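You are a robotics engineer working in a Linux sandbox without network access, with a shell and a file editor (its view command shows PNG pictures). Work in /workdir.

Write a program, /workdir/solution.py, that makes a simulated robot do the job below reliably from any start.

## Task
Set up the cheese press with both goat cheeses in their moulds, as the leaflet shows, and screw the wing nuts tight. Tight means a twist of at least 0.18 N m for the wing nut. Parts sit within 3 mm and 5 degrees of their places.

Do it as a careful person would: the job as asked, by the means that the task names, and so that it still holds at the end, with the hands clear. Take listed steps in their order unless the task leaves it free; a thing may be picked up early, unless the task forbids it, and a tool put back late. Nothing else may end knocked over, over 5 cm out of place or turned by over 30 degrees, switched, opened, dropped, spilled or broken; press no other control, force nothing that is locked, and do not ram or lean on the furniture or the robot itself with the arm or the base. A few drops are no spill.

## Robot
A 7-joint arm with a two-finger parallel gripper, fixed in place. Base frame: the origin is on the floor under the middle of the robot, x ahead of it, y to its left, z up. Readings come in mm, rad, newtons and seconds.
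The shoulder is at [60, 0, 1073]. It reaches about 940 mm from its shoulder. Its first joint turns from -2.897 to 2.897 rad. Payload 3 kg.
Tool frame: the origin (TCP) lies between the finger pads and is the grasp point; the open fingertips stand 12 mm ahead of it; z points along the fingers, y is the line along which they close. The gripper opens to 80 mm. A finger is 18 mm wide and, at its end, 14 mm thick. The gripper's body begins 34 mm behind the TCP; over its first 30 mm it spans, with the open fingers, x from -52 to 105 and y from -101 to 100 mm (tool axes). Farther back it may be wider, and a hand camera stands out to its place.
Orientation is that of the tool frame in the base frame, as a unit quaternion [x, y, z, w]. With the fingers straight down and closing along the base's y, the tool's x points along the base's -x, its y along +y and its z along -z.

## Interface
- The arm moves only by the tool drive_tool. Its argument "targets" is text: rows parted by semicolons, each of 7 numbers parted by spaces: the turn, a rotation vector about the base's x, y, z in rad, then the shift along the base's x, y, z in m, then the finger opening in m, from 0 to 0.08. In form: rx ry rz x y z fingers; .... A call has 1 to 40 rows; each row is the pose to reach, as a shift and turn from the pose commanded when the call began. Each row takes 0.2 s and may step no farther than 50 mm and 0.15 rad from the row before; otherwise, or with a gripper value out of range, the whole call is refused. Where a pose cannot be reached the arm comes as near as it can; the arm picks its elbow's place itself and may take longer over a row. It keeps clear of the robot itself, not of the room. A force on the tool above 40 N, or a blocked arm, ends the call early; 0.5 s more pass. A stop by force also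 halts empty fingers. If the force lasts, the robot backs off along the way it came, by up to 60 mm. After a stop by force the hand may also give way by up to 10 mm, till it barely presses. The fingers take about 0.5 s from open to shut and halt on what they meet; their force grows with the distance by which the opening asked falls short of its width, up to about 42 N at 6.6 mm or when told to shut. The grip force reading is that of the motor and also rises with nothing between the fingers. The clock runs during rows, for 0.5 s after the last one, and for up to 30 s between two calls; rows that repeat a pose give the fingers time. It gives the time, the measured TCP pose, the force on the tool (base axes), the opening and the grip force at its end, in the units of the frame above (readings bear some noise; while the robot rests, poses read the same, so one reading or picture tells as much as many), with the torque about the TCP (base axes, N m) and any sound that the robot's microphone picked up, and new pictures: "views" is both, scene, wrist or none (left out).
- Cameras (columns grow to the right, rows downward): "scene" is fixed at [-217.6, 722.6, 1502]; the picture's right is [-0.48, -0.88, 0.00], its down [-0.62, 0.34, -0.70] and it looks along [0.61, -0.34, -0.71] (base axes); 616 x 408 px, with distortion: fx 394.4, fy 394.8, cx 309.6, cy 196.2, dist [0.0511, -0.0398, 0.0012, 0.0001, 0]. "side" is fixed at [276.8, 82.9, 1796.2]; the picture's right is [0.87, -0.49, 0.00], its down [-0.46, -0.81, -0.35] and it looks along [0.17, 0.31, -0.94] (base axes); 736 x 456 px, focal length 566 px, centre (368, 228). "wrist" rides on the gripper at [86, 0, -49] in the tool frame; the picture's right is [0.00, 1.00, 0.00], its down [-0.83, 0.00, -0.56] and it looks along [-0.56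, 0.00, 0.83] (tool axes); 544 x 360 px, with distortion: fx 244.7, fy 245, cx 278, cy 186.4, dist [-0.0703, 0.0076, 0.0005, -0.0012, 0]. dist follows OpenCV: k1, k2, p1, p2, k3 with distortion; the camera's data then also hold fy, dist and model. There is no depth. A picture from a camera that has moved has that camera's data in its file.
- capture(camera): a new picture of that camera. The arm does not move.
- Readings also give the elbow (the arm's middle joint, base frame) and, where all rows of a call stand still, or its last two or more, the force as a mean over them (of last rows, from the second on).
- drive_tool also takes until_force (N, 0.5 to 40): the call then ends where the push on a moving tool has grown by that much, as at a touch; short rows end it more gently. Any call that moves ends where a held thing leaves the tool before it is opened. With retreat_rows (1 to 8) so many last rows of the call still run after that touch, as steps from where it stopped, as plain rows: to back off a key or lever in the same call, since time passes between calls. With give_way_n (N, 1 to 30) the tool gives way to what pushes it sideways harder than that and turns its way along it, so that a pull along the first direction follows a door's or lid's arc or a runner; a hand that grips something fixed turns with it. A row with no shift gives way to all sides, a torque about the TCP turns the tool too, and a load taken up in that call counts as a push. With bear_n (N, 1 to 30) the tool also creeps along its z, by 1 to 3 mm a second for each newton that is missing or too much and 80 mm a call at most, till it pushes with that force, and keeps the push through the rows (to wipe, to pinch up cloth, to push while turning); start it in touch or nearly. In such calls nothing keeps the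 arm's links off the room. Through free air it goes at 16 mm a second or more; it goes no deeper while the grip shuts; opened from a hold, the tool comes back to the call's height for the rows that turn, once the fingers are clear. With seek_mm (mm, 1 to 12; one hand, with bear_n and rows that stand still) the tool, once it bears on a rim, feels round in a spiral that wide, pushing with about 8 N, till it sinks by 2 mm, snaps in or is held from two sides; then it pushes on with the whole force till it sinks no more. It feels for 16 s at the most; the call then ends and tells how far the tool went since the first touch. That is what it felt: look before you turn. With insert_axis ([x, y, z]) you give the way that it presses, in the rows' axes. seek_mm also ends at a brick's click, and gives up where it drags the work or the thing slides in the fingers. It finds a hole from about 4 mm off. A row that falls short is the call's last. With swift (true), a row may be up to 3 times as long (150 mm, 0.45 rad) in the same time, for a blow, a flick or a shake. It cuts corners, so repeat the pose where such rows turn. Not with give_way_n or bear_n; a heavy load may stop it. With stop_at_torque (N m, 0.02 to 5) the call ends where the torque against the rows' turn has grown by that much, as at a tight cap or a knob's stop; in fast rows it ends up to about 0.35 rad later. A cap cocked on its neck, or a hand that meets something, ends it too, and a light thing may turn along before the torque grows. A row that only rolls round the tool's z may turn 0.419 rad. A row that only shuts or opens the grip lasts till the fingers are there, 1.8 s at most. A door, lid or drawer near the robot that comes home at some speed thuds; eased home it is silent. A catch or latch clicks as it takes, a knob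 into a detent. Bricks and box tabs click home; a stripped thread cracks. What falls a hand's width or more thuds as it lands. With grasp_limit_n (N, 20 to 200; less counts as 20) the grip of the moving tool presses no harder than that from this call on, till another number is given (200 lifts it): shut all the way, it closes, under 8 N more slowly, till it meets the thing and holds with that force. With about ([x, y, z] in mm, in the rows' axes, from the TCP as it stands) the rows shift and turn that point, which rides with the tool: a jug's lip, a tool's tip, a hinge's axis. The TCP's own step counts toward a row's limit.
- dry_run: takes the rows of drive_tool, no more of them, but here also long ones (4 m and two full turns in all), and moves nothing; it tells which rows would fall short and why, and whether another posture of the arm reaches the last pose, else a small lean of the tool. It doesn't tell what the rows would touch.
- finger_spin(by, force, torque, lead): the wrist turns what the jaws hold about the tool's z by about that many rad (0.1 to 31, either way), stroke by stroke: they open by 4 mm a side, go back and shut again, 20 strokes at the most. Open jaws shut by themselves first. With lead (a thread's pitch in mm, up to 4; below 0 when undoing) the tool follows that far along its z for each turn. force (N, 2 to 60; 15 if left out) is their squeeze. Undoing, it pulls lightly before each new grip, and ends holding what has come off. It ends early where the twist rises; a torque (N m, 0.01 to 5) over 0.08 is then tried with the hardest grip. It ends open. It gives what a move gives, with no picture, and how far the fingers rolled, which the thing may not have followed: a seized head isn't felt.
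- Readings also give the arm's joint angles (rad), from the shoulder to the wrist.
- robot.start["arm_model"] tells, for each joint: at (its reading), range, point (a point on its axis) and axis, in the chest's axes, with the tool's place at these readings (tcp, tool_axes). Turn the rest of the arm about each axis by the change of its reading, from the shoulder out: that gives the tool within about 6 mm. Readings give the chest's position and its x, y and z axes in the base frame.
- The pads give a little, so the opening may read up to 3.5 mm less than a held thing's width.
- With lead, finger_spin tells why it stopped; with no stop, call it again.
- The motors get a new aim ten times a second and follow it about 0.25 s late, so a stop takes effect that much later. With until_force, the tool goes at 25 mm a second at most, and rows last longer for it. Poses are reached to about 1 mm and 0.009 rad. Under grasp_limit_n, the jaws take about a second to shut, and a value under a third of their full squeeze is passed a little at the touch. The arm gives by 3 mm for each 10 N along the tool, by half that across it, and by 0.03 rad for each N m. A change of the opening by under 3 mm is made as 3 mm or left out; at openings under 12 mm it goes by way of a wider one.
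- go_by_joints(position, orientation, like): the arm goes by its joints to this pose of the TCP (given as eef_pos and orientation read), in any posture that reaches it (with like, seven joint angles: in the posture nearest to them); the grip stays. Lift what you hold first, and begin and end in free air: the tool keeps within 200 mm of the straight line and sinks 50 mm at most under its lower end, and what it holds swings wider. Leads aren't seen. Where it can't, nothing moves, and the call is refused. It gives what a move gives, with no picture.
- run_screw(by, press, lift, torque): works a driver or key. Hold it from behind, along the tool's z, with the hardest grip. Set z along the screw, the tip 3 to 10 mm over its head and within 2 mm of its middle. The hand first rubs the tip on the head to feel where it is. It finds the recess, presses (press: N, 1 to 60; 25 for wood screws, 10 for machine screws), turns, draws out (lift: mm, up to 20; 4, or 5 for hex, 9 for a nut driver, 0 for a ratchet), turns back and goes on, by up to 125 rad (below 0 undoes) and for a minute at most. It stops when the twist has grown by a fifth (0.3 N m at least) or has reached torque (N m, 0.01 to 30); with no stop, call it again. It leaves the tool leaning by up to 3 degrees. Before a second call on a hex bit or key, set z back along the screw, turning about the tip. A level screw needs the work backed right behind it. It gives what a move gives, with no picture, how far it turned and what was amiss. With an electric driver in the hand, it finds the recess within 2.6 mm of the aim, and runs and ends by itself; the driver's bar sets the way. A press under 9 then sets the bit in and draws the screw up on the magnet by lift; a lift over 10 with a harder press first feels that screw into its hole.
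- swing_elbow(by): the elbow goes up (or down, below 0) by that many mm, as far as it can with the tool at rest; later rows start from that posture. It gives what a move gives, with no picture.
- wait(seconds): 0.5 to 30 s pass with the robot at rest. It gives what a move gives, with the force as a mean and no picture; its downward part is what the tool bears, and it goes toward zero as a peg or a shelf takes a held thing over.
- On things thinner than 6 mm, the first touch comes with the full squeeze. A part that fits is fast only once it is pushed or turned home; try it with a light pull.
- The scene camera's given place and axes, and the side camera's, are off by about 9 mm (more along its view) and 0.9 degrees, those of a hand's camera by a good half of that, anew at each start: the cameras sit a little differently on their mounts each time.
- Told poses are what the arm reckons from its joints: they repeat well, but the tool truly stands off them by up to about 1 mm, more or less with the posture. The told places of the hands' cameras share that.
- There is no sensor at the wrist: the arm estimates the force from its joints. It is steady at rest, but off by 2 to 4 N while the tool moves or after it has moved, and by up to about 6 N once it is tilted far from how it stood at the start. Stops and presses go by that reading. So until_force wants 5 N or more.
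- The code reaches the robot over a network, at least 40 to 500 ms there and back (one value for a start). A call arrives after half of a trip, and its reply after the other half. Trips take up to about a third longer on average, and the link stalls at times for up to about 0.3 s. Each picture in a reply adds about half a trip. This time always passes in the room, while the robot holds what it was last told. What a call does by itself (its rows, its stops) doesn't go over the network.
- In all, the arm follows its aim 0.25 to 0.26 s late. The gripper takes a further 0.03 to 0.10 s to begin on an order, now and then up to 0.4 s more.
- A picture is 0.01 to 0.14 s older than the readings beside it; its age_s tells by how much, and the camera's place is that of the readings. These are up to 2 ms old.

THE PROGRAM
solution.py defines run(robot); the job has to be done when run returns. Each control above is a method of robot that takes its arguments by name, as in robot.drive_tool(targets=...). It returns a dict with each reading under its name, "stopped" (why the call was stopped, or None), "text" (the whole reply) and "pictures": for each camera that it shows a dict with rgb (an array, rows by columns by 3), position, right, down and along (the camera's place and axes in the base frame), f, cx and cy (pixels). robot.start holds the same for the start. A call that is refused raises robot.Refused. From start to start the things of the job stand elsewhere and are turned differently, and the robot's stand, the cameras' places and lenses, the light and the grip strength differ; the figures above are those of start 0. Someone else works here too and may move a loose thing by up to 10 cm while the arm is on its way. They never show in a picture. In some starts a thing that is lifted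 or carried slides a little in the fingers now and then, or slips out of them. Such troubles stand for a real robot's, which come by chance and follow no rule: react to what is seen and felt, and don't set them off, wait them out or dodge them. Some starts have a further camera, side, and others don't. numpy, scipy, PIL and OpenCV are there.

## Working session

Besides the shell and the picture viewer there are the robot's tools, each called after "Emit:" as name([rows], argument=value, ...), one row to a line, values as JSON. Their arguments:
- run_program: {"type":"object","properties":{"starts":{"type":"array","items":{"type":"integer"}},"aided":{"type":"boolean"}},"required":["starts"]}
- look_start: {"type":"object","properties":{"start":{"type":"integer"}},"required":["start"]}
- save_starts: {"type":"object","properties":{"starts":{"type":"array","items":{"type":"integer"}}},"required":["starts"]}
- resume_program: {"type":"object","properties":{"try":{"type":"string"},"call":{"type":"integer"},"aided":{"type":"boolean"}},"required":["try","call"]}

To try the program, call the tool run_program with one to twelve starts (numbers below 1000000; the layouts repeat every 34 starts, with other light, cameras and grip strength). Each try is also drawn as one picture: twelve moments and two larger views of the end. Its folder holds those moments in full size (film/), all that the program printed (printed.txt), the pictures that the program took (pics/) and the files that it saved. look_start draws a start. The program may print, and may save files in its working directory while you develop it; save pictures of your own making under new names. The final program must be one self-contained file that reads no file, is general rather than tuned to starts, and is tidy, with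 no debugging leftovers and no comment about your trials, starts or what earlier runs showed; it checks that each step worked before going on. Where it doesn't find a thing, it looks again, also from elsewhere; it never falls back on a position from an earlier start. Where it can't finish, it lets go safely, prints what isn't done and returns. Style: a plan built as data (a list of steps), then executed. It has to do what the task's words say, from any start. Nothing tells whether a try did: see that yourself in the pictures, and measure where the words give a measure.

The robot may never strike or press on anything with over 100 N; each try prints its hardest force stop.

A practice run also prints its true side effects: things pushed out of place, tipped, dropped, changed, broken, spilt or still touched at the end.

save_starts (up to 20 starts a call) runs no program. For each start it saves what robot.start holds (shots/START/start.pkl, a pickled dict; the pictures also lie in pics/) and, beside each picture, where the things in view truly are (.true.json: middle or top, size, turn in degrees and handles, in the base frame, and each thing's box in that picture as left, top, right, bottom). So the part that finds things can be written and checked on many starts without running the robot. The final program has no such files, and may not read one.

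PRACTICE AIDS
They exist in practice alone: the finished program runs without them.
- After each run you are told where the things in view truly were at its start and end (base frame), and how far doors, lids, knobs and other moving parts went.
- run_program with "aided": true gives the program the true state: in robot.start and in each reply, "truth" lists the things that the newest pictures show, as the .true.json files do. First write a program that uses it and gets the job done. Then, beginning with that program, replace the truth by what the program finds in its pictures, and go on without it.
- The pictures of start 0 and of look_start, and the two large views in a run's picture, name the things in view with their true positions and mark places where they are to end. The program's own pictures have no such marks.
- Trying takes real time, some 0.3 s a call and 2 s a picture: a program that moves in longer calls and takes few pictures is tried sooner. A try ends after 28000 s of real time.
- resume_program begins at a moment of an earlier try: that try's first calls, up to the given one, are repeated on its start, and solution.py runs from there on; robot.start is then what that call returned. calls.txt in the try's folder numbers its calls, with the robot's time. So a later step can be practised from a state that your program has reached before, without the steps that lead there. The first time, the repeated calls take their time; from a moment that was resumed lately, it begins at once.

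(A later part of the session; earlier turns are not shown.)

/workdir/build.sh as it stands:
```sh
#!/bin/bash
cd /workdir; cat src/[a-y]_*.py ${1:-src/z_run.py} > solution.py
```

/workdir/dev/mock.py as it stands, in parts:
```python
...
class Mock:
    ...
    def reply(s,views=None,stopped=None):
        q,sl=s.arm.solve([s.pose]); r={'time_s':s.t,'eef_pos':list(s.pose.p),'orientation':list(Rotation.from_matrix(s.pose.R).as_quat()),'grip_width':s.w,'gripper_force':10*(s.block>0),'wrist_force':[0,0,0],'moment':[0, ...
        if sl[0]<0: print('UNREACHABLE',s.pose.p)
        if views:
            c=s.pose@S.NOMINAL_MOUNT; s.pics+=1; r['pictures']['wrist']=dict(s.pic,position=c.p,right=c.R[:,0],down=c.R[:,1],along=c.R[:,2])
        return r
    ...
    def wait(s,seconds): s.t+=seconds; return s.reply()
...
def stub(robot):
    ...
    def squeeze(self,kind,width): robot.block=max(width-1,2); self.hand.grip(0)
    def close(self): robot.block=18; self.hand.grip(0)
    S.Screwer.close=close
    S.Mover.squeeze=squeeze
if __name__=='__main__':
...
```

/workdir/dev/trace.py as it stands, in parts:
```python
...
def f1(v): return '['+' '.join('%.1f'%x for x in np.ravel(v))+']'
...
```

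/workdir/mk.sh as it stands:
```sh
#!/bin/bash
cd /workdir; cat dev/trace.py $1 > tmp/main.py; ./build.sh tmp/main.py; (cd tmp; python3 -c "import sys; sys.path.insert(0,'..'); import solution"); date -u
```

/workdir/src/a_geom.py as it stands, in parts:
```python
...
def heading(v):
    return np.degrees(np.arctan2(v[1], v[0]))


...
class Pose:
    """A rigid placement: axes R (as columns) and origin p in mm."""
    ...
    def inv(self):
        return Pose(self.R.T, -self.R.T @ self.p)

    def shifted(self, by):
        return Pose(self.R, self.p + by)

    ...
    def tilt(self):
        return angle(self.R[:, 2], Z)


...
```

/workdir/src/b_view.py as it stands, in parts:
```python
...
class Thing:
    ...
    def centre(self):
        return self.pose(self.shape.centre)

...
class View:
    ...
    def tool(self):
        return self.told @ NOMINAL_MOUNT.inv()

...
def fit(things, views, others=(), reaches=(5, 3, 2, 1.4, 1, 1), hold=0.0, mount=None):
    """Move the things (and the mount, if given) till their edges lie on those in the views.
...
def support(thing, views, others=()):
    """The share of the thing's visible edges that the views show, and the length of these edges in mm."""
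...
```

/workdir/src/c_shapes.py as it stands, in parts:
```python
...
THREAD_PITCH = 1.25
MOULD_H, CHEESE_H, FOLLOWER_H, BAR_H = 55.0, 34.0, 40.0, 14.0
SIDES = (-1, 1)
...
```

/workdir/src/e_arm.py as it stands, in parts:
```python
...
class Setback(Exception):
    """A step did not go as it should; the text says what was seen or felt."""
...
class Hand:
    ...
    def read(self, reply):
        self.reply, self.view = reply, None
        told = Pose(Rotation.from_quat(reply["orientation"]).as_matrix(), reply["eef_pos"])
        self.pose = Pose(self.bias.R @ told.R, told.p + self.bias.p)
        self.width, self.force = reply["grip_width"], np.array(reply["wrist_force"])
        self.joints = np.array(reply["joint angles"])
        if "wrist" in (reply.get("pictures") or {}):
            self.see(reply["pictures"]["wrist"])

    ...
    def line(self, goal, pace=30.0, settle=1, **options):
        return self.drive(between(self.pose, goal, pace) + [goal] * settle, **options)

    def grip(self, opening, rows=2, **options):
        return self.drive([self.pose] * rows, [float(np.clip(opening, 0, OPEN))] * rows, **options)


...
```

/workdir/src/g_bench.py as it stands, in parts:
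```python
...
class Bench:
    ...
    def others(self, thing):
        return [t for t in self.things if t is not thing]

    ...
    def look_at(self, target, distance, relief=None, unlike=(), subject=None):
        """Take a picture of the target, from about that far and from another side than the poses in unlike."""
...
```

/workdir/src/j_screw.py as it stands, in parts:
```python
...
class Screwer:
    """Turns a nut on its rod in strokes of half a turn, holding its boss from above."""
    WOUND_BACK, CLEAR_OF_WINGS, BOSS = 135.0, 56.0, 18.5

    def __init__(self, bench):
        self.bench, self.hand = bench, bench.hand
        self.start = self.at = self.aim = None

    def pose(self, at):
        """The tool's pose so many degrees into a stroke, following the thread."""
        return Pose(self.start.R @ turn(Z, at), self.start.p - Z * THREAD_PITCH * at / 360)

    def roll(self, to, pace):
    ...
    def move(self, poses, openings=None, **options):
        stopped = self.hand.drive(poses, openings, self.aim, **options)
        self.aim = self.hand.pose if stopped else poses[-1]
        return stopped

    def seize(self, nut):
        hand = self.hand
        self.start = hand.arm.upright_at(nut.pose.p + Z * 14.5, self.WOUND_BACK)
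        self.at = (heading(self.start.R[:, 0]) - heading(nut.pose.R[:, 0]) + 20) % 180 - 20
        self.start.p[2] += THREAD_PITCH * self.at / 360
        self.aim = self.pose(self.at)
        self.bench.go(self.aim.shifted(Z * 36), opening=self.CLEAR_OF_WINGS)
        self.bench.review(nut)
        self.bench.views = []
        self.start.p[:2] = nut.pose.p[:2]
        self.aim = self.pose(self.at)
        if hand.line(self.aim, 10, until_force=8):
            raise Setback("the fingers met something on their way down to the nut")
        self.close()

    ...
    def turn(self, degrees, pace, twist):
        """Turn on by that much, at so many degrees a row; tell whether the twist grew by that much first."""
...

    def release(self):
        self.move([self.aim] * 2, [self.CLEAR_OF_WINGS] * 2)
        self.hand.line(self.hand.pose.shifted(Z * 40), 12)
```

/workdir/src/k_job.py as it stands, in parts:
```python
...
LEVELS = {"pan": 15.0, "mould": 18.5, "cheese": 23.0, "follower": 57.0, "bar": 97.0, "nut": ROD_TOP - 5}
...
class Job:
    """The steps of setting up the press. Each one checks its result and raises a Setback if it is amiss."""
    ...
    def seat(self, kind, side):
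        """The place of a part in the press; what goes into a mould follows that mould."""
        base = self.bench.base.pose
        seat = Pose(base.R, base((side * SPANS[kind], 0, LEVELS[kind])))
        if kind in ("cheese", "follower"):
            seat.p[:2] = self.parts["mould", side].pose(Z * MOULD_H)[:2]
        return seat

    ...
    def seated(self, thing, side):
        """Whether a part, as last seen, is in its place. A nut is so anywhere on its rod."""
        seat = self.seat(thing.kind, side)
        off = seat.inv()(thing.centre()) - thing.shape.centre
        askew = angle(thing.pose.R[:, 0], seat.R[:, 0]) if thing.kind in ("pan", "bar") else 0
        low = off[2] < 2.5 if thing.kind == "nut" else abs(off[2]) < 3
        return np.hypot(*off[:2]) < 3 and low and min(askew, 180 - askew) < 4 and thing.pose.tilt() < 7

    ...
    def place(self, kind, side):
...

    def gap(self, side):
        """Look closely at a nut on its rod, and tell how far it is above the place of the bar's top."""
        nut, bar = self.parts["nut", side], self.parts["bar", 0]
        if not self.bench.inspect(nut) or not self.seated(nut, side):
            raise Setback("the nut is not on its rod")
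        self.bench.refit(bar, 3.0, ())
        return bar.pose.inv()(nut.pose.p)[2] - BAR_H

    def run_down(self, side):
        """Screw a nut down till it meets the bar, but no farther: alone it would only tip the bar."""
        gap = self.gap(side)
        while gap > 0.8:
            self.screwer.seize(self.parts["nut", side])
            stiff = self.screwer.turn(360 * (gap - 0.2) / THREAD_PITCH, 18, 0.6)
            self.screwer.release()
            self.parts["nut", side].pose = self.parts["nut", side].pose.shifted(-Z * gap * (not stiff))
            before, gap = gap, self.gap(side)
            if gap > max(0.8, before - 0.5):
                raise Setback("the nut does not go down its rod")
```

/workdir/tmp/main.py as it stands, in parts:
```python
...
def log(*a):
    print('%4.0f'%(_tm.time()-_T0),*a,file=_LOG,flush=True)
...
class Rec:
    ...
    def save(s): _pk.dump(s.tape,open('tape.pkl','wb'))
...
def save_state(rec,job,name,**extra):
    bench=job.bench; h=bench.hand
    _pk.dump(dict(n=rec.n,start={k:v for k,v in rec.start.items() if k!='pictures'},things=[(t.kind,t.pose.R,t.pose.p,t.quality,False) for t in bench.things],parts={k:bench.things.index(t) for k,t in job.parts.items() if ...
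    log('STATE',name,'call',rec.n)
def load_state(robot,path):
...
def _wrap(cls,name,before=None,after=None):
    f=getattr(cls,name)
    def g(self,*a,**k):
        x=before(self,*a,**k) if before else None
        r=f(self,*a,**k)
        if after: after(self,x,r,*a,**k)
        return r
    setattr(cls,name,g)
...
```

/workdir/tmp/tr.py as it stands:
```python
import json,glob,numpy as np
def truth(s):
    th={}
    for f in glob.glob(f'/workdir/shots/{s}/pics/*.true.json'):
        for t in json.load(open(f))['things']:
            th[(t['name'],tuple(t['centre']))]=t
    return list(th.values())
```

```bash
cd /workdir && python3 - <<'E'
import pickle,numpy as np
T=pickle.load(open('runs/017_start0/tape.pkl','rb'))
last=None
for i,(a,k,r) in enumerate(T):
    n=99+i
    if n<138 or 'time_s' not in r: continue
    th=[t for t in r.get('truth',[]) if 'nut' in t['name'] or 'bar' in t['name']]
    s=' | '.join('%s z%d y%d t%d'%(t['name'][-3:],t['centre'][2],t['yaw'],t['tilt']) for t in th)
    from scipy.spatial.transform import Rotation as R
    m=R.from_quat(r['orientation']).as_matrix()
    if s!=last and (n<150 or n>185): print(n,'t%.0f'%r['time_s'],'hand %.0f'%np.degrees(np.arctan2(m[1,0],m[0,0])),'M',r['moment'],s)
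    last=s
E
```

```text
138 t438 hand 131 M [-0.45, -0.27, 0.86] bar z844 y138 t0 | nut z870 y-83 t0 | nut z871 y63 t0
144 t456 hand -174 M [0.24, 0.34, 0.08] bar z844 y138 t0 | nut z870 y-83 t0 | nut z870 y6 t0
147 t464 hand -174 M [0.13, 0.25, -0.05] bar z844 y138 t0 | nut z870 y-83 t0 | nut z870 y-174 t0
188 t570 hand -174 M [0.2, -0.02, 0.11] bar z844 y138 t0 | nut z870 y-83 t0 | nut z863 y6 t0
191 t578 hand -174 M [0.04, 0.33, -0.08] bar z845 y139 t1 | nut z870 y-83 t0 | nut z862 y-174 t0
194 t585 hand -108 M [0.3, 0.24, 0.11] bar z845 y139 t1 | nut z870 y-83 t0 | nut z862 y72 t0
202 t608 hand -174 M [0.09, 0.13, 0.03] bar z845 y139 t2 | nut z870 y-83 t0 | nut z862 y6 t0
205 t615 hand -121 M [0.23, 0.26, 0.01] bar z846 y139 t2 | nut z870 y-83 t0 | nut z861 y-121 t0
214 t646 hand -82 M [0.08, 0.04, -0.17] bar z846 y139 t2 | nut z870 y-82 t0 | nut z861 y-121 t0
215 t649 hand 167 M [0.09, 0.13, 0.11] bar z846 y139 t2 | nut z869 y167 t0 | nut z861 y-121 t0
218 t656 hand -140 M [0.16, 0.21, 0.01] bar z846 y138 t2 | nut z869 y40 t0 | nut z861 y-121 t0
226 t679 hand -152 M [0.16, 0.14, 0.06] bar z846 y138 t2 | nut z869 y28 t0 | nut z861 y-121 t0
227 t680 hand -163 M [0.14, 0.31, -0.02] bar z846 y138 t2 | nut z869 y16 t0 | nut z861 y-121 t0
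228 t682 hand -176 M [0.2, 0.06, 0.0] bar z846 y138 t2 | nut z869 y4 t0 | nut z861 y-121 t0
229 t683 hand 173 M [0.07, 0.27, 0.06] bar z846 y138 t2 | nut z869 y-8 t0 | nut z861 y-121 t0
230 t685 hand 167 M [0.22, 0.36, 0.1] bar z846 y138 t2 | nut z869 y-13 t0 | nut z861 y-121 t0
233 t690 hand -20 M [0.07, 0.26, 0.03] bar z846 y138 t2 | nut z869 y-20 t0 | nut z861 y-121 t0
234 t692 hand -32 M [0.08, 0.28, 0.1] bar z846 y138 t2 | nut z869 y-32 t0 | nut z861 y-121 t0
235 t693 hand -44 M [0.1, 0.15, -0.07] bar z846 y138 t2 | nut z869 y-44 t0 | nut z861 y-121 t0
236 t695 hand -56 M [0.04, 0.3, -0.06] bar z846 y138 t2 | nut z869 y-56 t0 | nut z861 y-121 t0
237 t696 hand -68 M [0.3, -0.01, 0.03] bar z846 y138 t2 | nut z868 y-68 t0 | nut z861 y-121 t0
238 t698 hand -79 M [0.09, 0.31, -0.1] bar z846 y138 t2 | nut z868 y-80 t0 | nut z861 y-121 t0
239 t699 hand -91 M [0.11, 0.13, 0.08] bar z846 y138 t2 | nut z868 y-92 t0 | nut z861 y-121 t0
240 t701 hand -104 M [0.25, 0.22, 0.05] bar z846 y138 t2 | nut z868 y-104 t0 | nut z861 y-121 t0
241 t702 hand -116 M [0.09, 0.23, 0.17] bar z846 y138 t2 | nut z868 y-115 t0 | nut z861 y-121 t0
242 t704 hand -128 M [0.11, 0.29, 0.03] bar z845 y138 t2 | nut z868 y-127 t0 | nut z861 y-121 t0
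243 t705 hand -140 M [0.01, 0.29, 0.01] bar z845 y138 t2 | nut z868 y-139 t0 | nut z861 y-121 t0
244 t706 hand -152 M [0.07, 0.28, -0.04] bar z845 y138 t2 | nut z868 y-140 t0 | nut z861 y-121 t0
245 t708 hand -164 M [-0.08, 0.18, -0.12] bar z845 y138 t2 | nut z868 y-142 t0 | nut z861 y-121 t0
246 t709 hand -175 M [0.3, 0.13, 0.03] bar z845 y138 t2 | nut z868 y-152 t0 | nut z861 y-120 t0
247 t711 hand 172 M [0.32, 0.17, 0.09] bar z845 y138 t2 | nut z868 y-164 t0 | nut z861 y-120 t0
248 t712 hand 167 M [0.02, 0.19, 0.15] bar z845 y138 t2 | nut z868 y-169 t0 | nut z861 y-120 t0
250 t716 hand -13 M [-0.15, 0.31, -0.06] bar z845 y138 t2 | nut z868 y-169 t0 | nut z861 y-121 t0
251 t718 hand -19 M [0.22, 0.24, 0.17] bar z845 y138 t2 | nut z868 y-176 t0 | nut z861 y-120 t0
252 t719 hand -31 M [0.16, 0.03, 0.13] bar z845 y138 t2 | nut z868 y172 t0 | nut z861 y-120 t0
253 t721 hand -43 M [0.09, 0.09, 0.16] bar z845 y138 t2 | nut z868 y161 t0 | nut z861 y-120 t0
254 t722 hand -56 M [0.2, 0.27, 0.06] bar z845 y138 t2 | nut z868 y149 t0 | nut z861 y-120 t0
255 t724 hand -68 M [0.08, 0.02, 0.26] bar z845 y138 t2 | nut z868 y137 t0 | nut z861 y-120 t0
256 t725 hand -79 M [0.14, 0.26, 0.3] bar z845 y138 t2 | nut z868 y126 t0 | nut z861 y-120 t0
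257 t726 hand -91 M [0.22, 0.22, -0.04] bar z845 y138 t2 | nut z868 y114 t0 | nut z861 y-120 t0
258 t728 hand -103 M [-0.04, 0.06, 0.24] bar z845 y138 t2 | nut z868 y102 t0 | nut z861 y-120 t0
259 t729 hand -115 M [0.21, 0.35, 0.23] bar z845 y138 t2 | nut z868 y90 t0 | nut z861 y-120 t0
260 t731 hand -127 M [0.16, 0.36, 0.08] bar z845 y138 t2 | nut z868 y79 t0 | nut z861 y-120 t0
261 t732 hand -139 M [0.1, 0.14, 0.22] bar z845 y138 t2 | nut z868 y76 t0 | nut z861 y-120 t0
262 t734 hand -151 M [0.06, 0.32, 0.17] bar z845 y138 t2 | nut z868 y65 t0 | nut z861 y-120 t0
263 t736 hand -163 M [0.07, 0.39, 0.08] bar z845 y138 t2 | nut z868 y52 t0 | nut z861 y-120 t0
264 t738 hand -176 M [0.14, 0.26, 0.13] bar z845 y138 t2 | nut z868 y40 t0 | nut z861 y-119 t0
265 t739 hand 173 M [0.22, 0.13, 0.47] bar z845 y138 t2 | nut z868 y29 t0 | nut z861 y-119 t0
266 t741 hand 168 M [0.1, 0.21, 0.35] bar z845 y138 t2 | nut z868 y24 t0 | nut z861 y-119 t0
268 t746 hand -13 M [0.1, 0.19, 0.27] bar z845 y138 t2 | nut z868 y23 t0 | nut z861 y-119 t0
269 t747 hand -19 M [0.07, 0.25, 0.09] bar z845 y138 t2 | nut z868 y17 t0 | nut z861 y-119 t0
270 t749 hand -31 M [-0.02, 0.22, 0.33] bar z845 y138 t2 | nut z868 y4 t0 | nut z861 y-119 t1
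271 t750 hand -43 M [0.19, 0.19, 0.23] bar z845 y138 t2 | nut z868 y-7 t0 | nut z861 y-119 t1
272 t752 hand -55 M [0.21, 0.34, 0.25] bar z845 y138 t2 | nut z867 y-19 t0 | nut z861 y-119 t1
273 t753 hand -67 M [-0.02, 0.15, 0.15] bar z845 y138 t2 | nut z867 y-31 t0 | nut z861 y-118 t1
274 t755 hand -79 M [0.17, 0.22, 0.15] bar z845 y138 t2 | nut z867 y-44 t0 | nut z861 y-118 t1
275 t757 hand -91 M [0.25, 0.22, 0.36] bar z845 y138 t2 | nut z867 y-55 t0 | nut z861 y-118 t1
276 t758 hand -103 M [0.13, 0.18, 0.44] bar z845 y138 t2 | nut z867 y-66 t0 | nut z861 y-118 t1
277 t760 hand -115 M [0.05, 0.23, 0.26] bar z845 y138 t2 | nut z867 y-79 t0 | nut z861 y-118 t1
278 t762 hand -127 M [0.22, 0.18, 0.25] bar z845 y138 t2 | nut z867 y-91 t0 | nut z861 y-117 t1
279 t764 hand -139 M [0.1, 0.22, 0.41] bar z845 y138 t2 | nut z867 y-102 t0 | nut z861 y-117 t1
280 t766 hand -151 M [0.22, 0.15, 0.37] bar z845 y138 t2 | nut z867 y-114 t0 | nut z861 y-117 t1
281 t768 hand -163 M [0.19, 0.18, 0.25] bar z845 y138 t2 | nut z867 y-127 t0 | nut z861 y-116 t1
282 t770 hand -175 M [0.09, 0.24, 0.04] bar z845 y138 t2 | nut z867 y-139 t0 | nut z861 y-115 t1
283 t771 hand 176 M [0.23, 0.36, 0.29] bar z845 y138 t2 | nut z867 y-148 t0 | nut z861 y-114 t1
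```

```bash
cd /workdir && ls tmp/*.png | head -80; ls runs/003_start0 runs/003_start0/pics | head -40
```

```text
tmp/grid.png
tmp/leaf.png
tmp/m1.png
tmp/m2.png
tmp/v.png
runs/003_start0:
calls.txt
film
film.png
pics
printed.txt
solution.py

runs/003_start0/pics:
000_scene.json
000_scene.png
000_side.json
000_side.png
000_wrist.json
000_wrist.png
003_wrist.json
003_wrist.png
007_wrist.json
007_wrist.png
011_wrist.json
011_wrist.png
016_wrist.json
016_wrist.png
020_wrist.json
020_wrist.png
024_wrist.json
024_wrist.png
028_wrist.json
028_wrist.png
032_wrist.json
032_wrist.png
036_wrist.json
036_wrist.png
040_wrist.json
040_wrist.png
044_wrist.json
044_wrist.png
```

View /workdir/tmp/leaf.png

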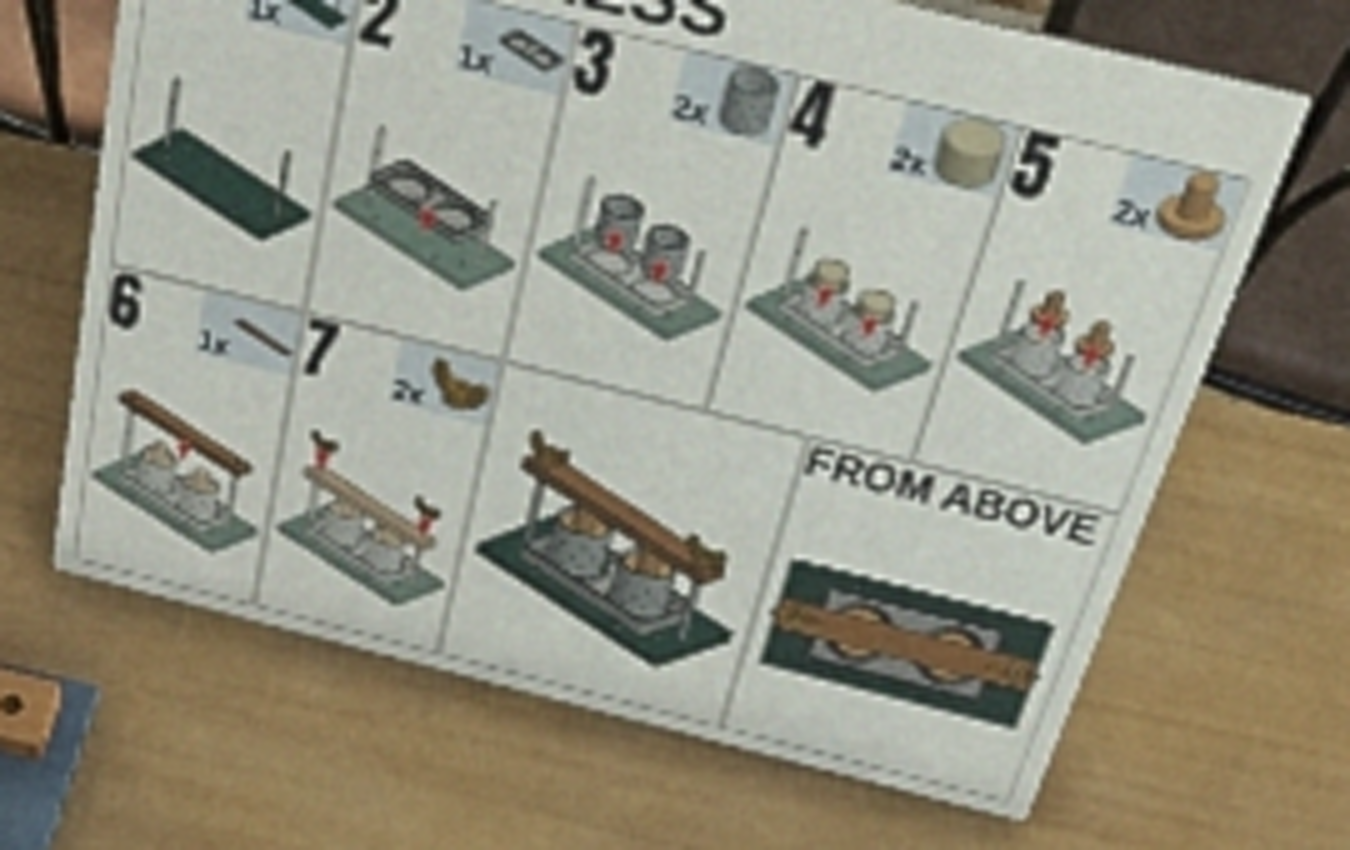

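```bash
cd /workdir && df -h . | tail -1 && du -sh runs && python3 - <<'E'
p='src/e_arm.py'; s=open(p).read()
s=s.replace('''        self.width, self.force = reply["grip_width"], np.array(reply["wrist_force"])
''','''        self.width, self.twist = reply["grip_width"], -float(self.pose.R[:, 2] @ reply["moment"])
''')
open(p,'w').write(s)

p='src/j_screw.py'; s=open(p).read()
s=s.replace('''    WOUND_BACK, CLEAR_OF_WINGS, BOSS = 135.0, 56.0, 18.5
''','''    WOUND_BACK, CLEAR_OF_WINGS, BOSS = 135.0, 56.0, 18.5
    TIGHT = 0.42    # N m: enough over the 0.18 asked for to outweigh the noise of the arm's readings
''')
s=s.replace('''        self.start = self.at = self.aim = None
''','''        self.start = self.at = self.aim = None
        self.idle_twists = []
''')
s=s.replace('''    def close(self):
''','''    def close(self):
        self.idle_twists.append(self.hand.twist)
''')
s=s.replace('''    def release(self):
''','''    def tighten(self):
        """Turn on in ever smaller steps till three of them in a row have taken the twist of a tight nut."""
        twists, turned = [0.0] * 3, 0
        while np.mean(twists[-3:]) < self.TIGHT or min(twists[-3:]) < self.TIGHT / 2:
            if turned > 1440:
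                raise Setback("the nut turns without getting tight")
            step = np.interp(max(twists[-2:]), (0.12, 0.2, self.TIGHT), (60, 24, 8))
            stopped = self.turn(step, 6, 0.7)
            twists.append(self.TIGHT if stopped else self.hand.twist - np.median(self.idle_twists))
            turned += step
        return np.mean(twists[-3:])

    def release(self):
''')
open(p,'w').write(s)

p='src/k_job.py'; s=open(p).read()
s=s[:s.index('    def gap(self, side):')]+'''    def gap(self, side):
        """See to it that the nut is on its rod, and tell how far it is above the top of a level bar."""
        self.place("nut", side)
        return self.bench.base.pose.inv()(self.parts["nut", side].pose.p)[2] - LEVELS["bar"] - BAR_H

    def run_down(self, side):
        """Screw a nut down till it meets the bar, but no farther: alone it would only tip the bar."""
        gap = self.gap(side)
        while gap > 1.5:
            nut = self.parts["nut", side]
            self.screwer.seize(nut)
            stiff = self.screwer.turn(360 * gap / THREAD_PITCH, 18, 0.7)
            self.screwer.release(nut)
            before, gap = gap, self.gap(side)
            if gap > max(1.5, before - 0.7):
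                raise Setback("the nut is stiff on its rod" if stiff else "the nut does not go down its rod")

    def tighten(self, side):
        self.run_down(side)
        nut = self.parts["nut", side]
        self.screwer.seize(nut)
        twist = self.screwer.tighten()
        self.screwer.release(nut)
        print(f"The nut took a twist of {twist:.2f} N m.")

    def check(self):
        """Look at the finished press from three sides."""
        bench = self.bench
        bench.views = []
        for _ in range(3):
            bench.look_at(bench.base.pose(Z * 80), 220, None, [view.tool() for view in bench.views])
        for (kind, side), thing in self.parts.items():
            share, length = support(thing, bench.views, bench.others(thing))
            if length > 4 * thing.shape.radius:
                fit([thing], bench.views, bench.others(thing), (3, 2, 1.4, 1, 1), hold=10)
                if support(thing, bench.views, bench.others(thing))[0] < 0.35 or not self.seated(thing, side):
                    raise Setback(f"the {kind} is not in its place")

    def withdraw(self):
        hand = self.hand
        hand.line(hand.pose.shifted(Z * np.clip(self.bench.table_z + 280 - hand.pose.p[2], 1, 150)), 20)
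'''
open(p,'w').write(s)

p='src/j_screw.py'; s=open(p).read()
s=s[:s.index('    def release(self):')]+'''    def release(self, nut):
        """Let go, and note that the nut has come along with the fingers."""
        nut.pose = Pose(turn(Z, heading(self.aim.R[:, 0])), (*nut.pose.p[:2], self.aim.p[2] - self.OVER_FOOT))
        self.move([self.aim] * 2, [self.CLEAR_OF_WINGS] * 2)
        self.hand.line(self.hand.pose.shifted(Z * 40), 12)
'''
s=s.replace("WOUND_BACK, CLEAR_OF_WINGS, BOSS = 135.0, 56.0, 18.5","WOUND_BACK, CLEAR_OF_WINGS, BOSS, OVER_FOOT = 135.0, 56.0, 18.5, 14.5")
s=s.replace("nut.pose.p + Z * 14.5","nut.pose.p + Z * self.OVER_FOOT")
open(p,'w').write(s)

open('src/z_run.py','w').write('''

# ---------------------------------------------------------------- the plan

HANDS = {-1: "left", 1: "right"}
PLAN = [
    ("find the press and its parts", Job.survey),
    ("set the pan on the base", Job.place, "pan", 0),
    *[(f"stand the {HANDS[side]} mould in the pan", Job.place, "mould", side) for side in SIDES],
    *[(f"put a cheese into the {HANDS[side]} mould", Job.place, "cheese", side) for side in SIDES],
    *[(f"put a follower on the {HANDS[side]} cheese", Job.place, "follower", side) for side in SIDES],
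    ("lay the bar over the rods", Job.place, "bar", 0),
    *[(f"set a wing nut on the {HANDS[side]} rod", Job.place, "nut", side) for side in SIDES],
    *[(f"run the {HANDS[side]} nut down to the bar", Job.run_down, side) for side in SIDES],
    *[(f"tighten the {HANDS[side]} nut", Job.tighten, side) for side in reversed(SIDES)],
    ("check the finished press", Job.check),
]
ATTEMPTS = 5


def guarded(robot, what, action, *arguments):
    """Carry out an action, and tell whether it went without a setback."""
    try:
        action(*arguments)
        return True
    except (Setback, robot.Refused) as setback:
        print(f"Trying to {what}: {setback}.")
        return False


def run(robot):
    job = Job(robot)
    for number, (what, action, *arguments) in enumerate(PLAN):
        for _ in range(ATTEMPTS):
            if guarded(robot, what, action, job, *arguments):
                break
            guarded(robot, "free the hand", job.mover.recover)
        else:
            print("Not done:", "; ".join(step[0] for step in PLAN[number:]))
            break
    else:
        print("The press is set up and both nuts are tight.")
    guarded(robot, "lift the hand clear", job.withdraw)
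''')
E
grep -n "hand.force\|self.force" src/*.py
cat > dev/exp8.py <<'E'
def run(robot):
    rec,job,S=load_state(robot,'/workdir/runs/017_start0/state_nuts.pkl'); hand=job.hand
    def tr(): return [(t['centre'][2],t['yaw'],t['tilt']) for t in rec.truth if t['centre'][2]>775 and t['name'][-3:] in('nut','bar')]
    _wrap(Screwer,'turn',None,lambda s,x,r,d,p,t:log('TW %.0f at %.0f M %.2f idle %.2f'%(d,s.at,hand.twist,np.median(s.idle_twists)),r,tr()))
    try:
        for s in SIDES: job.run_down(s)
        save_state(rec,job,'down')
        for s in (1,-1): job.tighten(s)
        save_state(rec,job,'tight')
        job.check(); job.withdraw()
        for k in range(3): rec.wait(seconds=10); log('W',tr())
    except Exception:
        import traceback; print(traceback.format_exc()[-900:])
    rec.save()
E
python3 - <<'E'
p='/workdir/dev/mock.py'; s=open(p).read()
s=s.replace("'moment':[0,0,0]","'moment':[0,0,0.5*(s.block==18)]")
s=s.replace("def close(self): robot.block=18; self.hand.grip(0)","def close(self): self.idle_twists.append(0); robot.block=18; self.hand.grip(0)")
open(p,'w').write(s)
E
./mk.sh dev/exp8.py && time python3 dev/mock.py /workdir/runs/017_start0 39; grep -v '#' tmp/log.txt | head -50
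```

```text
/dev/vda        252G  2.1G   80G   3% /
539M	runs
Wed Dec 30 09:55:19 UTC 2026
The nut took a twist of 0.50 N m.
The nut took a twist of 0.50 N m.
Traceback (most recent call last):
  File "/workdir/solution.py", line 1561, in run
    job.check(); job.withdraw()
    ~~~~~~~~~^^
  File "/workdir/solution.py", line 1484, in check
    raise Setback(f"the {kind} is not in its place")
solution.Setback: the cheese is not in its place

mock done 252.40000000000006 19 7.26925253868103
   1 INSPECT nut True q0.80 [433.1 463.9 870.8] d[0.0 0.0 0.0] r[0.0 0.0 0.0] tilt 1 roll -1 
   1 GAP -1 6.12
   1 REFIT nut q0.80 d[0.0 0.0 0.0] r[0.0 0.0 0.0] 
   1 TW 1763 at 87 M 0.50 idle 0.00 False []
   2 INSPECT nut True q0.80 [433.0 463.8 864.7] d[0.0 0.0 0.0] r[0.0 0.0 0.0] tilt 0 roll 0 
   2 GAP -1 0.00
   3 INSPECT nut True q0.80 [588.1 325.4 871.1] d[0.0 0.0 0.0] r[0.0 0.0 0.0] tilt 3 roll -3 
   3 GAP 1 6.60
   3 REFIT nut q0.80 d[0.0 0.0 0.0] r[0.0 0.0 0.0] 
   4 TW 1901 at 18 M 0.50 idle 0.00 False []
   4 INSPECT nut True q0.80 [588.1 326.0 864.6] d[0.0 0.0 0.0] r[0.0 0.0 0.0] tilt 0 roll 0 
   4 GAP 1 0.00
   4 STATE down call 221
   5 INSPECT nut True q0.80 [588.1 326.0 864.6] d[0.0 0.0 0.0] r[0.0 0.0 0.0] tilt 0 roll 0 
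   5 GAP 1 0.00
   5 REFIT nut q0.80 d[0.0 0.0 0.0] r[0.0 0.0 0.0] 
   5 TW 60 at 78 M 0.50 idle 0.00 False []
   5 TW 8 at 86 M 0.50 idle 0.00 False []
   5 TW 8 at 94 M 0.50 idle 0.00 False []
   6 INSPECT nut True q0.80 [433.0 463.8 864.7] d[0.0 0.0 0.0] r[0.0 0.0 0.0] tilt 0 roll 0 
   6 GAP -1 0.00
   6 REFIT nut q0.80 d[0.0 0.0 0.0] r[0.0 0.0 0.0] 
   6 TW 60 at 147 M 0.50 idle 0.00 False []
   6 TW 8 at 155 M 0.50 idle 0.00 False []
   6 TW 8 at 163 M 0.50 idle 0.00 False []
   6 STATE tight call 241
   7 SETBACK the cheese is not in its place
real	0m8.205s
user	0m8.190s
sys	0m0.360s
```

```bash
cd /workdir && python3 - <<'E'
p='src/k_job.py'; s=open(p).read()
old=s[s.index('        for (kind, side), thing in self.parts.items():'):s.index('    def withdraw')]
new='''        for (kind, side), thing in self.parts.items():
            if kind != "cheese":
                fit([thing], bench.views, bench.others(thing), (3, 2, 1.4, 1, 1), hold=10)
                thing.quality = support(thing, bench.views, bench.others(thing))[0]
                if thing.quality < 0.35 or not self.seated(thing, side):
                    raise Setback(f"the {kind} is not in its place")

'''
s=s.replace(old,new).replace('"""Look at the finished press from three sides."""','"""Look at the finished press from three sides. The followers\' height vouches for the hidden cheeses."""')
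open(p,'w').write(s)
p='dev/trace.py'; s=open(p).read()
s+='''_wrap(Job,'seated',None,lambda s,x,r,t,side:log('SEATED',t.kind,side,r,'q%.2f'%t.quality,f1(s.seat(t.kind,side).inv()(t.centre())-t.shape.centre),'tilt %.1f'%t.pose.tilt()) if np.linalg.norm(s.seat(t.kind,side).p-t.pose.p)<25 else None)
'''
open(p,'w').write(s)
E
./mk.sh dev/exp8.py && time python3 dev/mock.py /workdir/runs/017_start0 39; grep -v '#' tmp/log.txt | tail -14
```

```text
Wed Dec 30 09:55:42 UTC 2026
The nut took a twist of 0.50 N m.
The nut took a twist of 0.50 N m.
mock done 284.20000000000005 19 6.9894585609436035
   6 TW 8 at 155 M 0.50 idle 0.00 False []
   6 TW 8 at 163 M 0.50 idle 0.00 False []
   6 STATE tight call 241
   7 SEATED pan 0 True q0.80 [0.0 1.3 -1.5] tilt 0.7
   7 SEATED mould -1 True q0.80 [-0.6 1.1 -1.3] tilt 1.1
   7 SEATED mould 1 True q0.80 [0.1 1.3 -2.2] tilt 2.1
   7 SEATED follower -1 True q0.80 [-0.5 0.3 -1.4] tilt 0.4
   7 SEATED follower 1 True q0.80 [-1.3 1.7 -2.0] tilt 1.7
   7 SEATED bar 0 True q0.80 [-0.0 0.6 -1.5] tilt 0.5
   7 SEATED nut -1 True q0.80 [-1.6 -0.3 -7.8] tilt 0.0
   7 SEATED nut 1 True q0.80 [1.8 0.7 -7.8] tilt 0.0
   7 W []
   7 W []
   7 W []
real	0m7.932s
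user	0m7.956s
sys	0m0.336s
```

Emit:
resume_program(try="017_start0", call=138, aided=true)

```text
start 0: the program ran to its end; ended at 825 s after 136 calls; force stops 0; side effects: none; picture: runs/018_start0/film.png
truly, at the start (base frame, mm): cheese press base middle [511.0, 395.0, 802.0], turned -42.0 degrees; whey pan middle [197.0, 634.0, 757.0], turned -74.0 degrees; cheese mould middle [337.0, 665.0, 775.0], turned -127.0 degrees; fresh goat cheese middle [634.0, 223.0, 765.0], turned -45.0 degrees; wooden follower middle [827.0, 294.0, 768.0], turned 76.0 degrees; cheese mould middle [412.0, 576.0, 775.0], turned -87.0 degrees; fresh goat cheese middle [697.0, 160.0, 765.0], turned -45.0 degrees; wooden follower middle [745.0, 351.0, 768.0], turned 27.0 degrees; pressure bar middle [411.0, 701.0, 763.0], turned -45.0 degrees; wing nut middle [692.0, 285.0, 757.0], turned 172.0 degrees; wing nut middle [742.0, 114.0, 749.0], turned 64.0 degrees
truly, at the end (base frame, mm): cheese press base middle [511.0, 395.0, 802.0], turned -41.0 degrees; whey pan middle [511.0, 395.0, 764.0], turned -42.0 degrees; cheese mould middle [543.0, 368.0, 786.0], turned -43.0 degrees; wooden follower middle [544.0, 369.0, 817.0], turned 165.0 degrees; cheese mould middle [480.0, 423.0, 786.0], turned 124.0 degrees; wooden follower middle [481.0, 424.0, 817.0], turned -176.0 degrees; pressure bar middle [512.0, 395.0, 844.0], turned 138.0 degrees; wing nut middle [587.0, 327.0, 862.0], turned -76.0 degrees; wing nut middle [434.0, 462.0, 863.0], turned 139.0 degrees; cheese press leaflet middle [749.0, 605.0, 873.0], turned -47.0 degrees; mould board middle [344.0, 634.0, 748.0], turned -45.0 degrees; curd board middle [718.0, 245.0, 744.0], turned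 -45.0 degrees
The nut took a twist of 0.44 N m.
The nut took a twist of 0.42 N m.
```

```bash
cd /workdir; grep -v '#' runs/018_start0/log.txt | cut -c1-170
```

```text
 154 INSPECT nut True q0.83 [434.5 462.9 871.5] d[1.6 -0.8 0.7] r[0.8 -0.7 0.4] tilt 0 roll 0 err[0.5 0.9 0.5] tilt 0.4/0
 154 SEATED nut -1 True q0.83 [0.1 0.0 -0.7] tilt 0.4
 154 GAP -1 6.80
 157 REFIT nut q0.87 d[-0.1 0.1 0.2] r[0.5 0.7 0.3] err[0.5 0.9 0.6] tilt 0.8/0
 304 TW 1958 at 102 M -0.00 idle 0.02 False [(844.0, 138.0, 0), (870.0, -82.0, 0), (864.0, -99.0, 0)]
 316 INSPECT nut True q0.83 [434.3 462.9 864.7] d[-0.2 -0.2 -0.0] r[-0.3 -0.0 -3.6] tilt 0 roll 0 err[0.3 0.9 0.7] tilt 0.3/0
 316 SEATED nut -1 True q0.83 [-0.1 -0.1 -7.5] tilt 0.3
 316 GAP -1 -0.01
 325 INSPECT nut True q0.84 [587.1 327.0 870.2] d[-1.1 0.9 -0.9] r[-1.7 3.9 -152.7] tilt 1 roll -0 err[0.1 0.0 0.2] tilt 0.6/0
 325 SEATED nut 1 True q0.84 [0.4 0.8 -1.8] tilt 0.6
 325 GAP 1 5.66
 330 REFIT nut q0.86 d[-0.2 0.3 0.5] r[0.6 -0.6 0.2] err[-0.1 0.2 0.7] tilt 0.4/0
 460 TW 1629 at 79 M -0.06 idle -0.01 False [(844.0, 138.0, 0), (864.0, 85.0, 0), (864.0, -99.0, 0)]
 472 INSPECT nut True q0.79 [587.6 327.4 865.1] d[0.7 0.1 0.6] r[0.4 -0.1 177.1] tilt 0 roll 0 err[0.6 0.4 1.1] tilt 0.3/0
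 472 SEATED nut 1 True q0.79 [0.5 1.4 -6.9] tilt 0.3
 472 GAP 1 0.57
 472 STATE down call 218
 481 INSPECT nut True q0.81 [587.1 327.6 864.6] d[-0.5 0.3 -0.6] r[0.2 0.3 0.3] tilt 1 roll 0 err[0.1 0.6 0.6] tilt 0.6/0
 481 SEATED nut 1 True q0.81 [0.0 1.3 -7.5] tilt 0.6
 481 GAP 1 0.01
 485 REFIT nut q0.87 d[0.1 -0.2 -0.0] r[-1.1 -0.1 -0.4] err[0.2 0.6 0.5] tilt 1.0/0
 497 TW 60 at 142 M 0.11 idle -0.01 False [(844.0, 138.0, 0), (864.0, 25.0, 0), (864.0, -99.0, 0)]
 513 TW 60 at 21 M -0.06 idle 0.01 False [(844.0, 138.0, 0), (864.0, -35.0, 0), (864.0, -99.0, 0)]
 520 TW 60 at 81 M 0.09 idle 0.01 False [(844.0, 138.0, 0), (863.0, -95.0, 0), (864.0, -99.0, 0)]
 526 TW 60 at 141 M 0.05 idle 0.01 False [(844.0, 138.0, 0), (863.0, -155.0, 0), (864.0, -99.0, 0)]
 541 TW 60 at 21 M -0.01 idle 0.04 False [(844.0, 138.0, 0), (863.0, 145.0, 0), (864.0, -99.0, 0)]
 548 TW 60 at 81 M -0.01 idle 0.04 False [(844.0, 139.0, 0), (863.0, 85.0, 0), (864.0, -99.0, 0)]
 555 TW 60 at 141 M 0.03 idle 0.04 False [(844.0, 139.0, 0), (863.0, 25.0, 0), (864.0, -99.0, 0)]
 573 TW 60 at 21 M 0.13 idle 0.01 False [(844.0, 139.0, 0), (862.0, -11.0, 0), (864.0, -99.0, 0)]
 586 TW 60 at 63 M 0.10 idle 0.01 True [(844.0, 139.0, 0), (862.0, -41.0, 0), (864.0, -99.0, 0)]
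 594 TW 8 at 71 M 0.32 idle 0.01 False [(844.0, 139.0, 0), (862.0, -48.0, 0), (864.0, -99.0, 0)]
 601 TW 8 at 79 M 0.36 idle 0.01 False [(844.0, 139.0, 0), (862.0, -56.0, 0), (864.0, -99.0, 0)]
 613 TW 13 at 93 M 0.52 idle 0.01 False [(844.0, 139.0, 0), (862.0, -69.0, 0), (864.0, -99.0, 0)]
 620 TW 8 at 101 M 0.48 idle 0.01 False [(844.0, 139.0, 0), (862.0, -76.0, 0), (864.0, -99.0, 0)]
 638 INSPECT nut True q0.82 [434.6 462.6 864.7] d[0.3 -0.2 -0.0] r[-0.2 -0.5 -179.6] tilt 0 roll -0 err[0.6 0.6 0.7] tilt 0.2/0
 638 SEATED nut -1 True q0.82 [0.3 -0.1 -7.5] tilt 0.2
 638 GAP -1 -0.01
 643 REFIT nut q0.87 d[-0.1 0.1 0.2] r[0.0 0.2 0.2] err[0.5 0.7 0.8] tilt 0.3/0
 659 TW 60 at 165 M 0.43 idle 0.04 False [(844.0, 139.0, 1), (862.0, -77.0, 0), (864.0, -123.0, 0)]
 663 TW 10 at 175 M 0.24 idle 0.04 False [(844.0, 139.0, 0), (862.0, -77.0, 0), (864.0, -133.0, 0)]
 681 TW 10 at 5 M 0.32 idle 0.01 False [(844.0, 138.0, 0), (862.0, -76.0, 0), (864.0, -143.0, 0)]
 686 TW 16 at 22 M 0.34 idle 0.01 False [(844.0, 138.0, 0), (862.0, -76.0, 0), (864.0, -159.0, 0)]
 692 TW 15 at 36 M 0.40 idle 0.01 False [(844.0, 138.0, 0), (862.0, -76.0, 0), (864.0, -174.0, 0)]
 697 TW 10 at 47 M 0.30 idle 0.01 False [(844.0, 138.0, 0), (862.0, -76.0, 0), (864.0, 176.0, 0)]
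 702 TW 10 at 57 M 0.39 idle 0.01 False [(844.0, 138.0, 0), (862.0, -76.0, 0), (864.0, 166.0, 0)]
 707 TW 11 at 68 M 0.52 idle 0.01 False [(844.0, 138.0, 0), (862.0, -76.0, 0), (864.0, 155.0, 0)]
 713 TW 8 at 76 M 0.37 idle 0.01 False [(844.0, 138.0, 0), (862.0, -76.0, 0), (863.0, 147.0, 0)]
 719 TW 8 at 84 M 0.42 idle 0.01 False [(844.0, 138.0, 0), (862.0, -76.0, 0), (863.0, 139.0, 0)]
 724 STATE tight call 267
 735 SEATED pan 0 True q0.71 [0.1 1.4 -0.8] tilt 0.2
 735 SEATED mould -1 True q0.66 [-0.5 1.3 -1.4] tilt 0.8
 735 SEATED mould 1 True q0.61 [1.0 1.6 -2.4] tilt 2.3
 735 SEATED follower -1 True q0.60 [-1.3 1.0 -1.6] tilt 1.7
 735 SEATED follower 1 True q0.54 [-1.7 1.2 -2.0] tilt 1.7
 735 SEATED bar 0 True q0.82 [0.8 1.5 -1.0] tilt 0.3
 735 SEATED nut -1 True q0.43 [0.1 0.1 -7.8] tilt 1.2
 735 SEATED nut 1 True q0.46 [0.5 1.4 -9.0] tilt 1.0
 744 W [(844.0, 138.0, 0), (862.0, -76.0, 0), (863.0, 139.0, 0)]
 750 W [(844.0, 138.0, 0), (862.0, -76.0, 0), (863.0, 139.0, 0)]
 758 W [(844.0, 138.0, 0), (862.0, -76.0, 0), (863.0, 139.0, 0)]
```

```bash
cd /workdir && for d in runs/006_*; do echo $d $(stat -c '%y' $d/solution.py | cut -c12-19) $(stat -c '%y' $d/data.pkl | cut -c12-19) $(stat -c '%y' $d/film.png | cut -c12-19) $(tail -1 $d/calls.txt); done; nproc
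cat > dev/full.py <<'E'

_run=run
def run(robot):
    rec=Rec(robot); jobs=[]
    init=Job.__init__
    def keep(s,r): init(s,r); jobs.append(s)
    Job.__init__=keep
    g=guarded
    def traced(robot,what,action,*a):
        log('STEP',what,'call',rec.n)
        if jobs[0].bench.base and not jobs[0].mover.held: save_state(rec,jobs[0],str(rec.n),step=what)
        return g(robot,what,action,*a)
    globals()['guarded']=traced
    try: _run(rec)
    except Exception:
        import traceback; print(traceback.format_exc()[-900:])
    log('END',[(t['name'][-4:],t['centre'],t['tilt']) for t in rec.truth]); rec.save()
E
cat > mkfull.sh <<'E'
#!/bin/bash
cd /workdir; cat src/z_run.py dev/trace.py dev/full.py > tmp/main.py; ./build.sh tmp/main.py; (cd tmp; python3 -c "import sys; sys.path.insert(0,'..'); import solution"); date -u
E
chmod +x mkfull.sh; sed -i "s/^    log('STATE',name,'call',rec.n)$//" dev/trace.py
cat >> dev/trace.py <<'E'
_wrap(Screwer,'tighten',lambda s:s.hand.robot.n,lambda s,n,r:log('TIGHT %.2f'%r,'calls',s.hand.robot.n-n))
E
./mkfull.sh; python3 tmp/tr.py; python3 - <<'E'
import sys; sys.path.insert(0,'/workdir/tmp')
from tr import truth
import numpy as np
for s in range(34):
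    T=truth(s); b=[t for t in T if 'base' in t['name']][0]
    print(s,'base',b['centre'][:2],b['yaw'],'tilts',[(t['name'].split()[-1][:4],t['tilt']) for t in T if t['tilt']>2],'rmax %.0f'%max(np.hypot(t['centre'][0]-60,t['centre'][1]) for t in T if 'leaf' not in t['name'] and 'board' not in t['name']),len(T))
E
```

```text
runs/006_start11 04:21:59 04:22:51 00:00:00 15 48.0 s drive_tool
runs/006_start13 04:22:46 04:23:32 00:00:00 15 44.2 s drive_tool
runs/006_start18 04:22:06 04:23:03 00:00:00 15 53.5 s drive_tool
runs/006_start19 04:22:37 04:23:26 00:00:00 15 46.5 s drive_tool
runs/006_start20 04:21:27 04:22:20 00:00:00 15 47.3 s drive_tool
runs/006_start26 04:21:27 04:22:21 00:00:00 15 49.6 s drive_tool
runs/006_start29 04:21:27 04:22:22 00:00:00 15 50.8 s drive_tool
runs/006_start31 04:22:04 04:22:54 00:00:00 15 43.9 s drive_tool
runs/006_start33 04:21:22 04:22:16 00:00:00 15 48.7 s drive_tool
runs/006_start7 04:22:44 04:23:33 00:00:00 15 45.2 s drive_tool
runs/006_start8 04:22:06 04:23:00 00:00:00 15 50.5 s drive_tool
runs/006_start9 04:22:46 04:23:34 00:00:00 15 46.4 s drive_tool
2
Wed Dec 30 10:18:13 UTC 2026
0 base [511.0, 395.0] -42.0 tilts [('nut', 90), ('nut', 126)] rmax 821 11
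1 base [553.0, -189.0] -94.0 tilts [('nut', 90), ('nut', 90)] rmax 832 12
2 base [573.0, 319.0] -45.0 tilts [('pan', 5), ('chee', 13), ('nut', 90), ('nut', 90)] rmax 861 11
3 base [581.0, -30.0] -90.0 tilts [('foll', 15), ('nut', 90), ('nut', 90)] rmax 726 12
4 base [602.0, -189.0] -90.0 tilts [('nut', 90), ('nut', 90)] rmax 848 11
5 base [588.0, -75.0] -91.0 tilts [('foll', 13), ('nut', 90), ('nut', 90)] rmax 824 12
6 base [585.0, 325.0] -44.0 tilts [('pan', 5), ('foll', 18), ('nut', 90), ('nut', 134)] rmax 886 12
7 base [597.0, -85.0] -94.0 tilts [('foll', 13), ('chee', 21), ('nut', 88)] rmax 792 12
8 base [536.0, 363.0] -44.0 tilts [('pan', 6), ('moul', 16), ('bar', 4), ('nut', 132), ('nut', 90)] rmax 831 12
9 base [594.0, -94.0] -89.0 tilts [('bar', 26), ('nut', 90), ('nut', 90)] rmax 802 12
10 base [596.0, -26.0] -92.0 tilts [('nut', 90), ('nut', 90)] rmax 731 14
11 base [581.0, 71.0] -86.0 tilts [('foll', 20), ('bar', 19), ('nut', 90), ('nut', 90)] rmax 836 14
12 base [378.0, 552.0] -43.0 tilts [('nut', 90), ('nut', 90)] rmax 868 12
13 base [595.0, -88.0] -93.0 tilts [('nut', 90)] rmax 745 14
14 base [580.0, -84.0] -93.0 tilts [('nut', 90), ('nut', 90)] rmax 782 12
15 base [512.0, 406.0] -42.0 tilts [('nut', 90), ('nut', 90)] rmax 824 12
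16 base [611.0, -137.0] -98.0 tilts [('moul', 14), ('nut', 90), ('nut', 90)] rmax 785 12
17 base [467.0, 425.0] -45.0 tilts [('chee', 14), ('nut', 90), ('nut', 90)] rmax 820 12
18 base [543.0, 100.0] -92.0 tilts [('nut', 113), ('nut', 90)] rmax 753 12
19 base [561.0, 363.0] -41.0 tilts [('foll', 15), ('nut', 90), ('nut', 90)] rmax 882 12
20 base [600.0, -25.0] -90.0 tilts [('pan', 5), ('foll', 13), ('bar', 7), ('nut', 97), ('nut', 90)] rmax 790 14
21 base [538.0, -179.0] -85.0 tilts [('pan', 4), ('nut', 90), ('nut', 90)] rmax 819 12
22 base [550.0, 6.0] -94.0 tilts [('moul', 16), ('foll', 17), ('nut', 90), ('nut', 90)] rmax 709 14
23 base [533.0, 119.0] -94.0 tilts [('foll', 16), ('nut', 90), ('nut', 90)] rmax 746 12
24 base [532.0, -84.0] -86.0 tilts [('pan', 8), ('nut', 90)] rmax 695 12
25 base [582.0, 16.0] -93.0 tilts [('nut', 110), ('nut', 90)] rmax 732 14
26 base [481.0, 444.0] -38.0 tilts [('pan', 5), ('foll', 15), ('nut', 90), ('nut', 90)] rmax 812 12
27 base [588.0, -135.0] -87.0 tilts [('moul', 12), ('foll', 13), ('nut', 90), ('nut', 90)] rmax 817 12
28 base [601.0, -171.0] -92.0 tilts [('moul', 15), ('foll', 21), ('nut', 90), ('nut', 90)] rmax 879 12
29 base [533.0, -83.0] -88.0 tilts [('pan', 5), ('chee', 15), ('moul', 14), ('chee', 14), ('nut', 90), ('nut', 90)] rmax 776 12
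30 base [607.0, -86.0] -81.0 tilts [('pan', 10), ('foll', 13), ('moul', 13), ('chee', 15), ('nut', 123), ('nut', 90)] rmax 813 11
31 base [553.0, -128.0] -88.0 tilts [('nut', 90), ('nut', 90)] rmax 717 13
32 base [594.0, -123.0] -90.0 tilts [('pan', 9), ('bar', 8), ('nut', 90), ('nut', 90)] rmax 762 12
33 base [552.0, 373.0] -53.0 tilts [('foll', 15), ('bar', 27), ('nut', 90), ('nut', 90)] rmax 840 12
```

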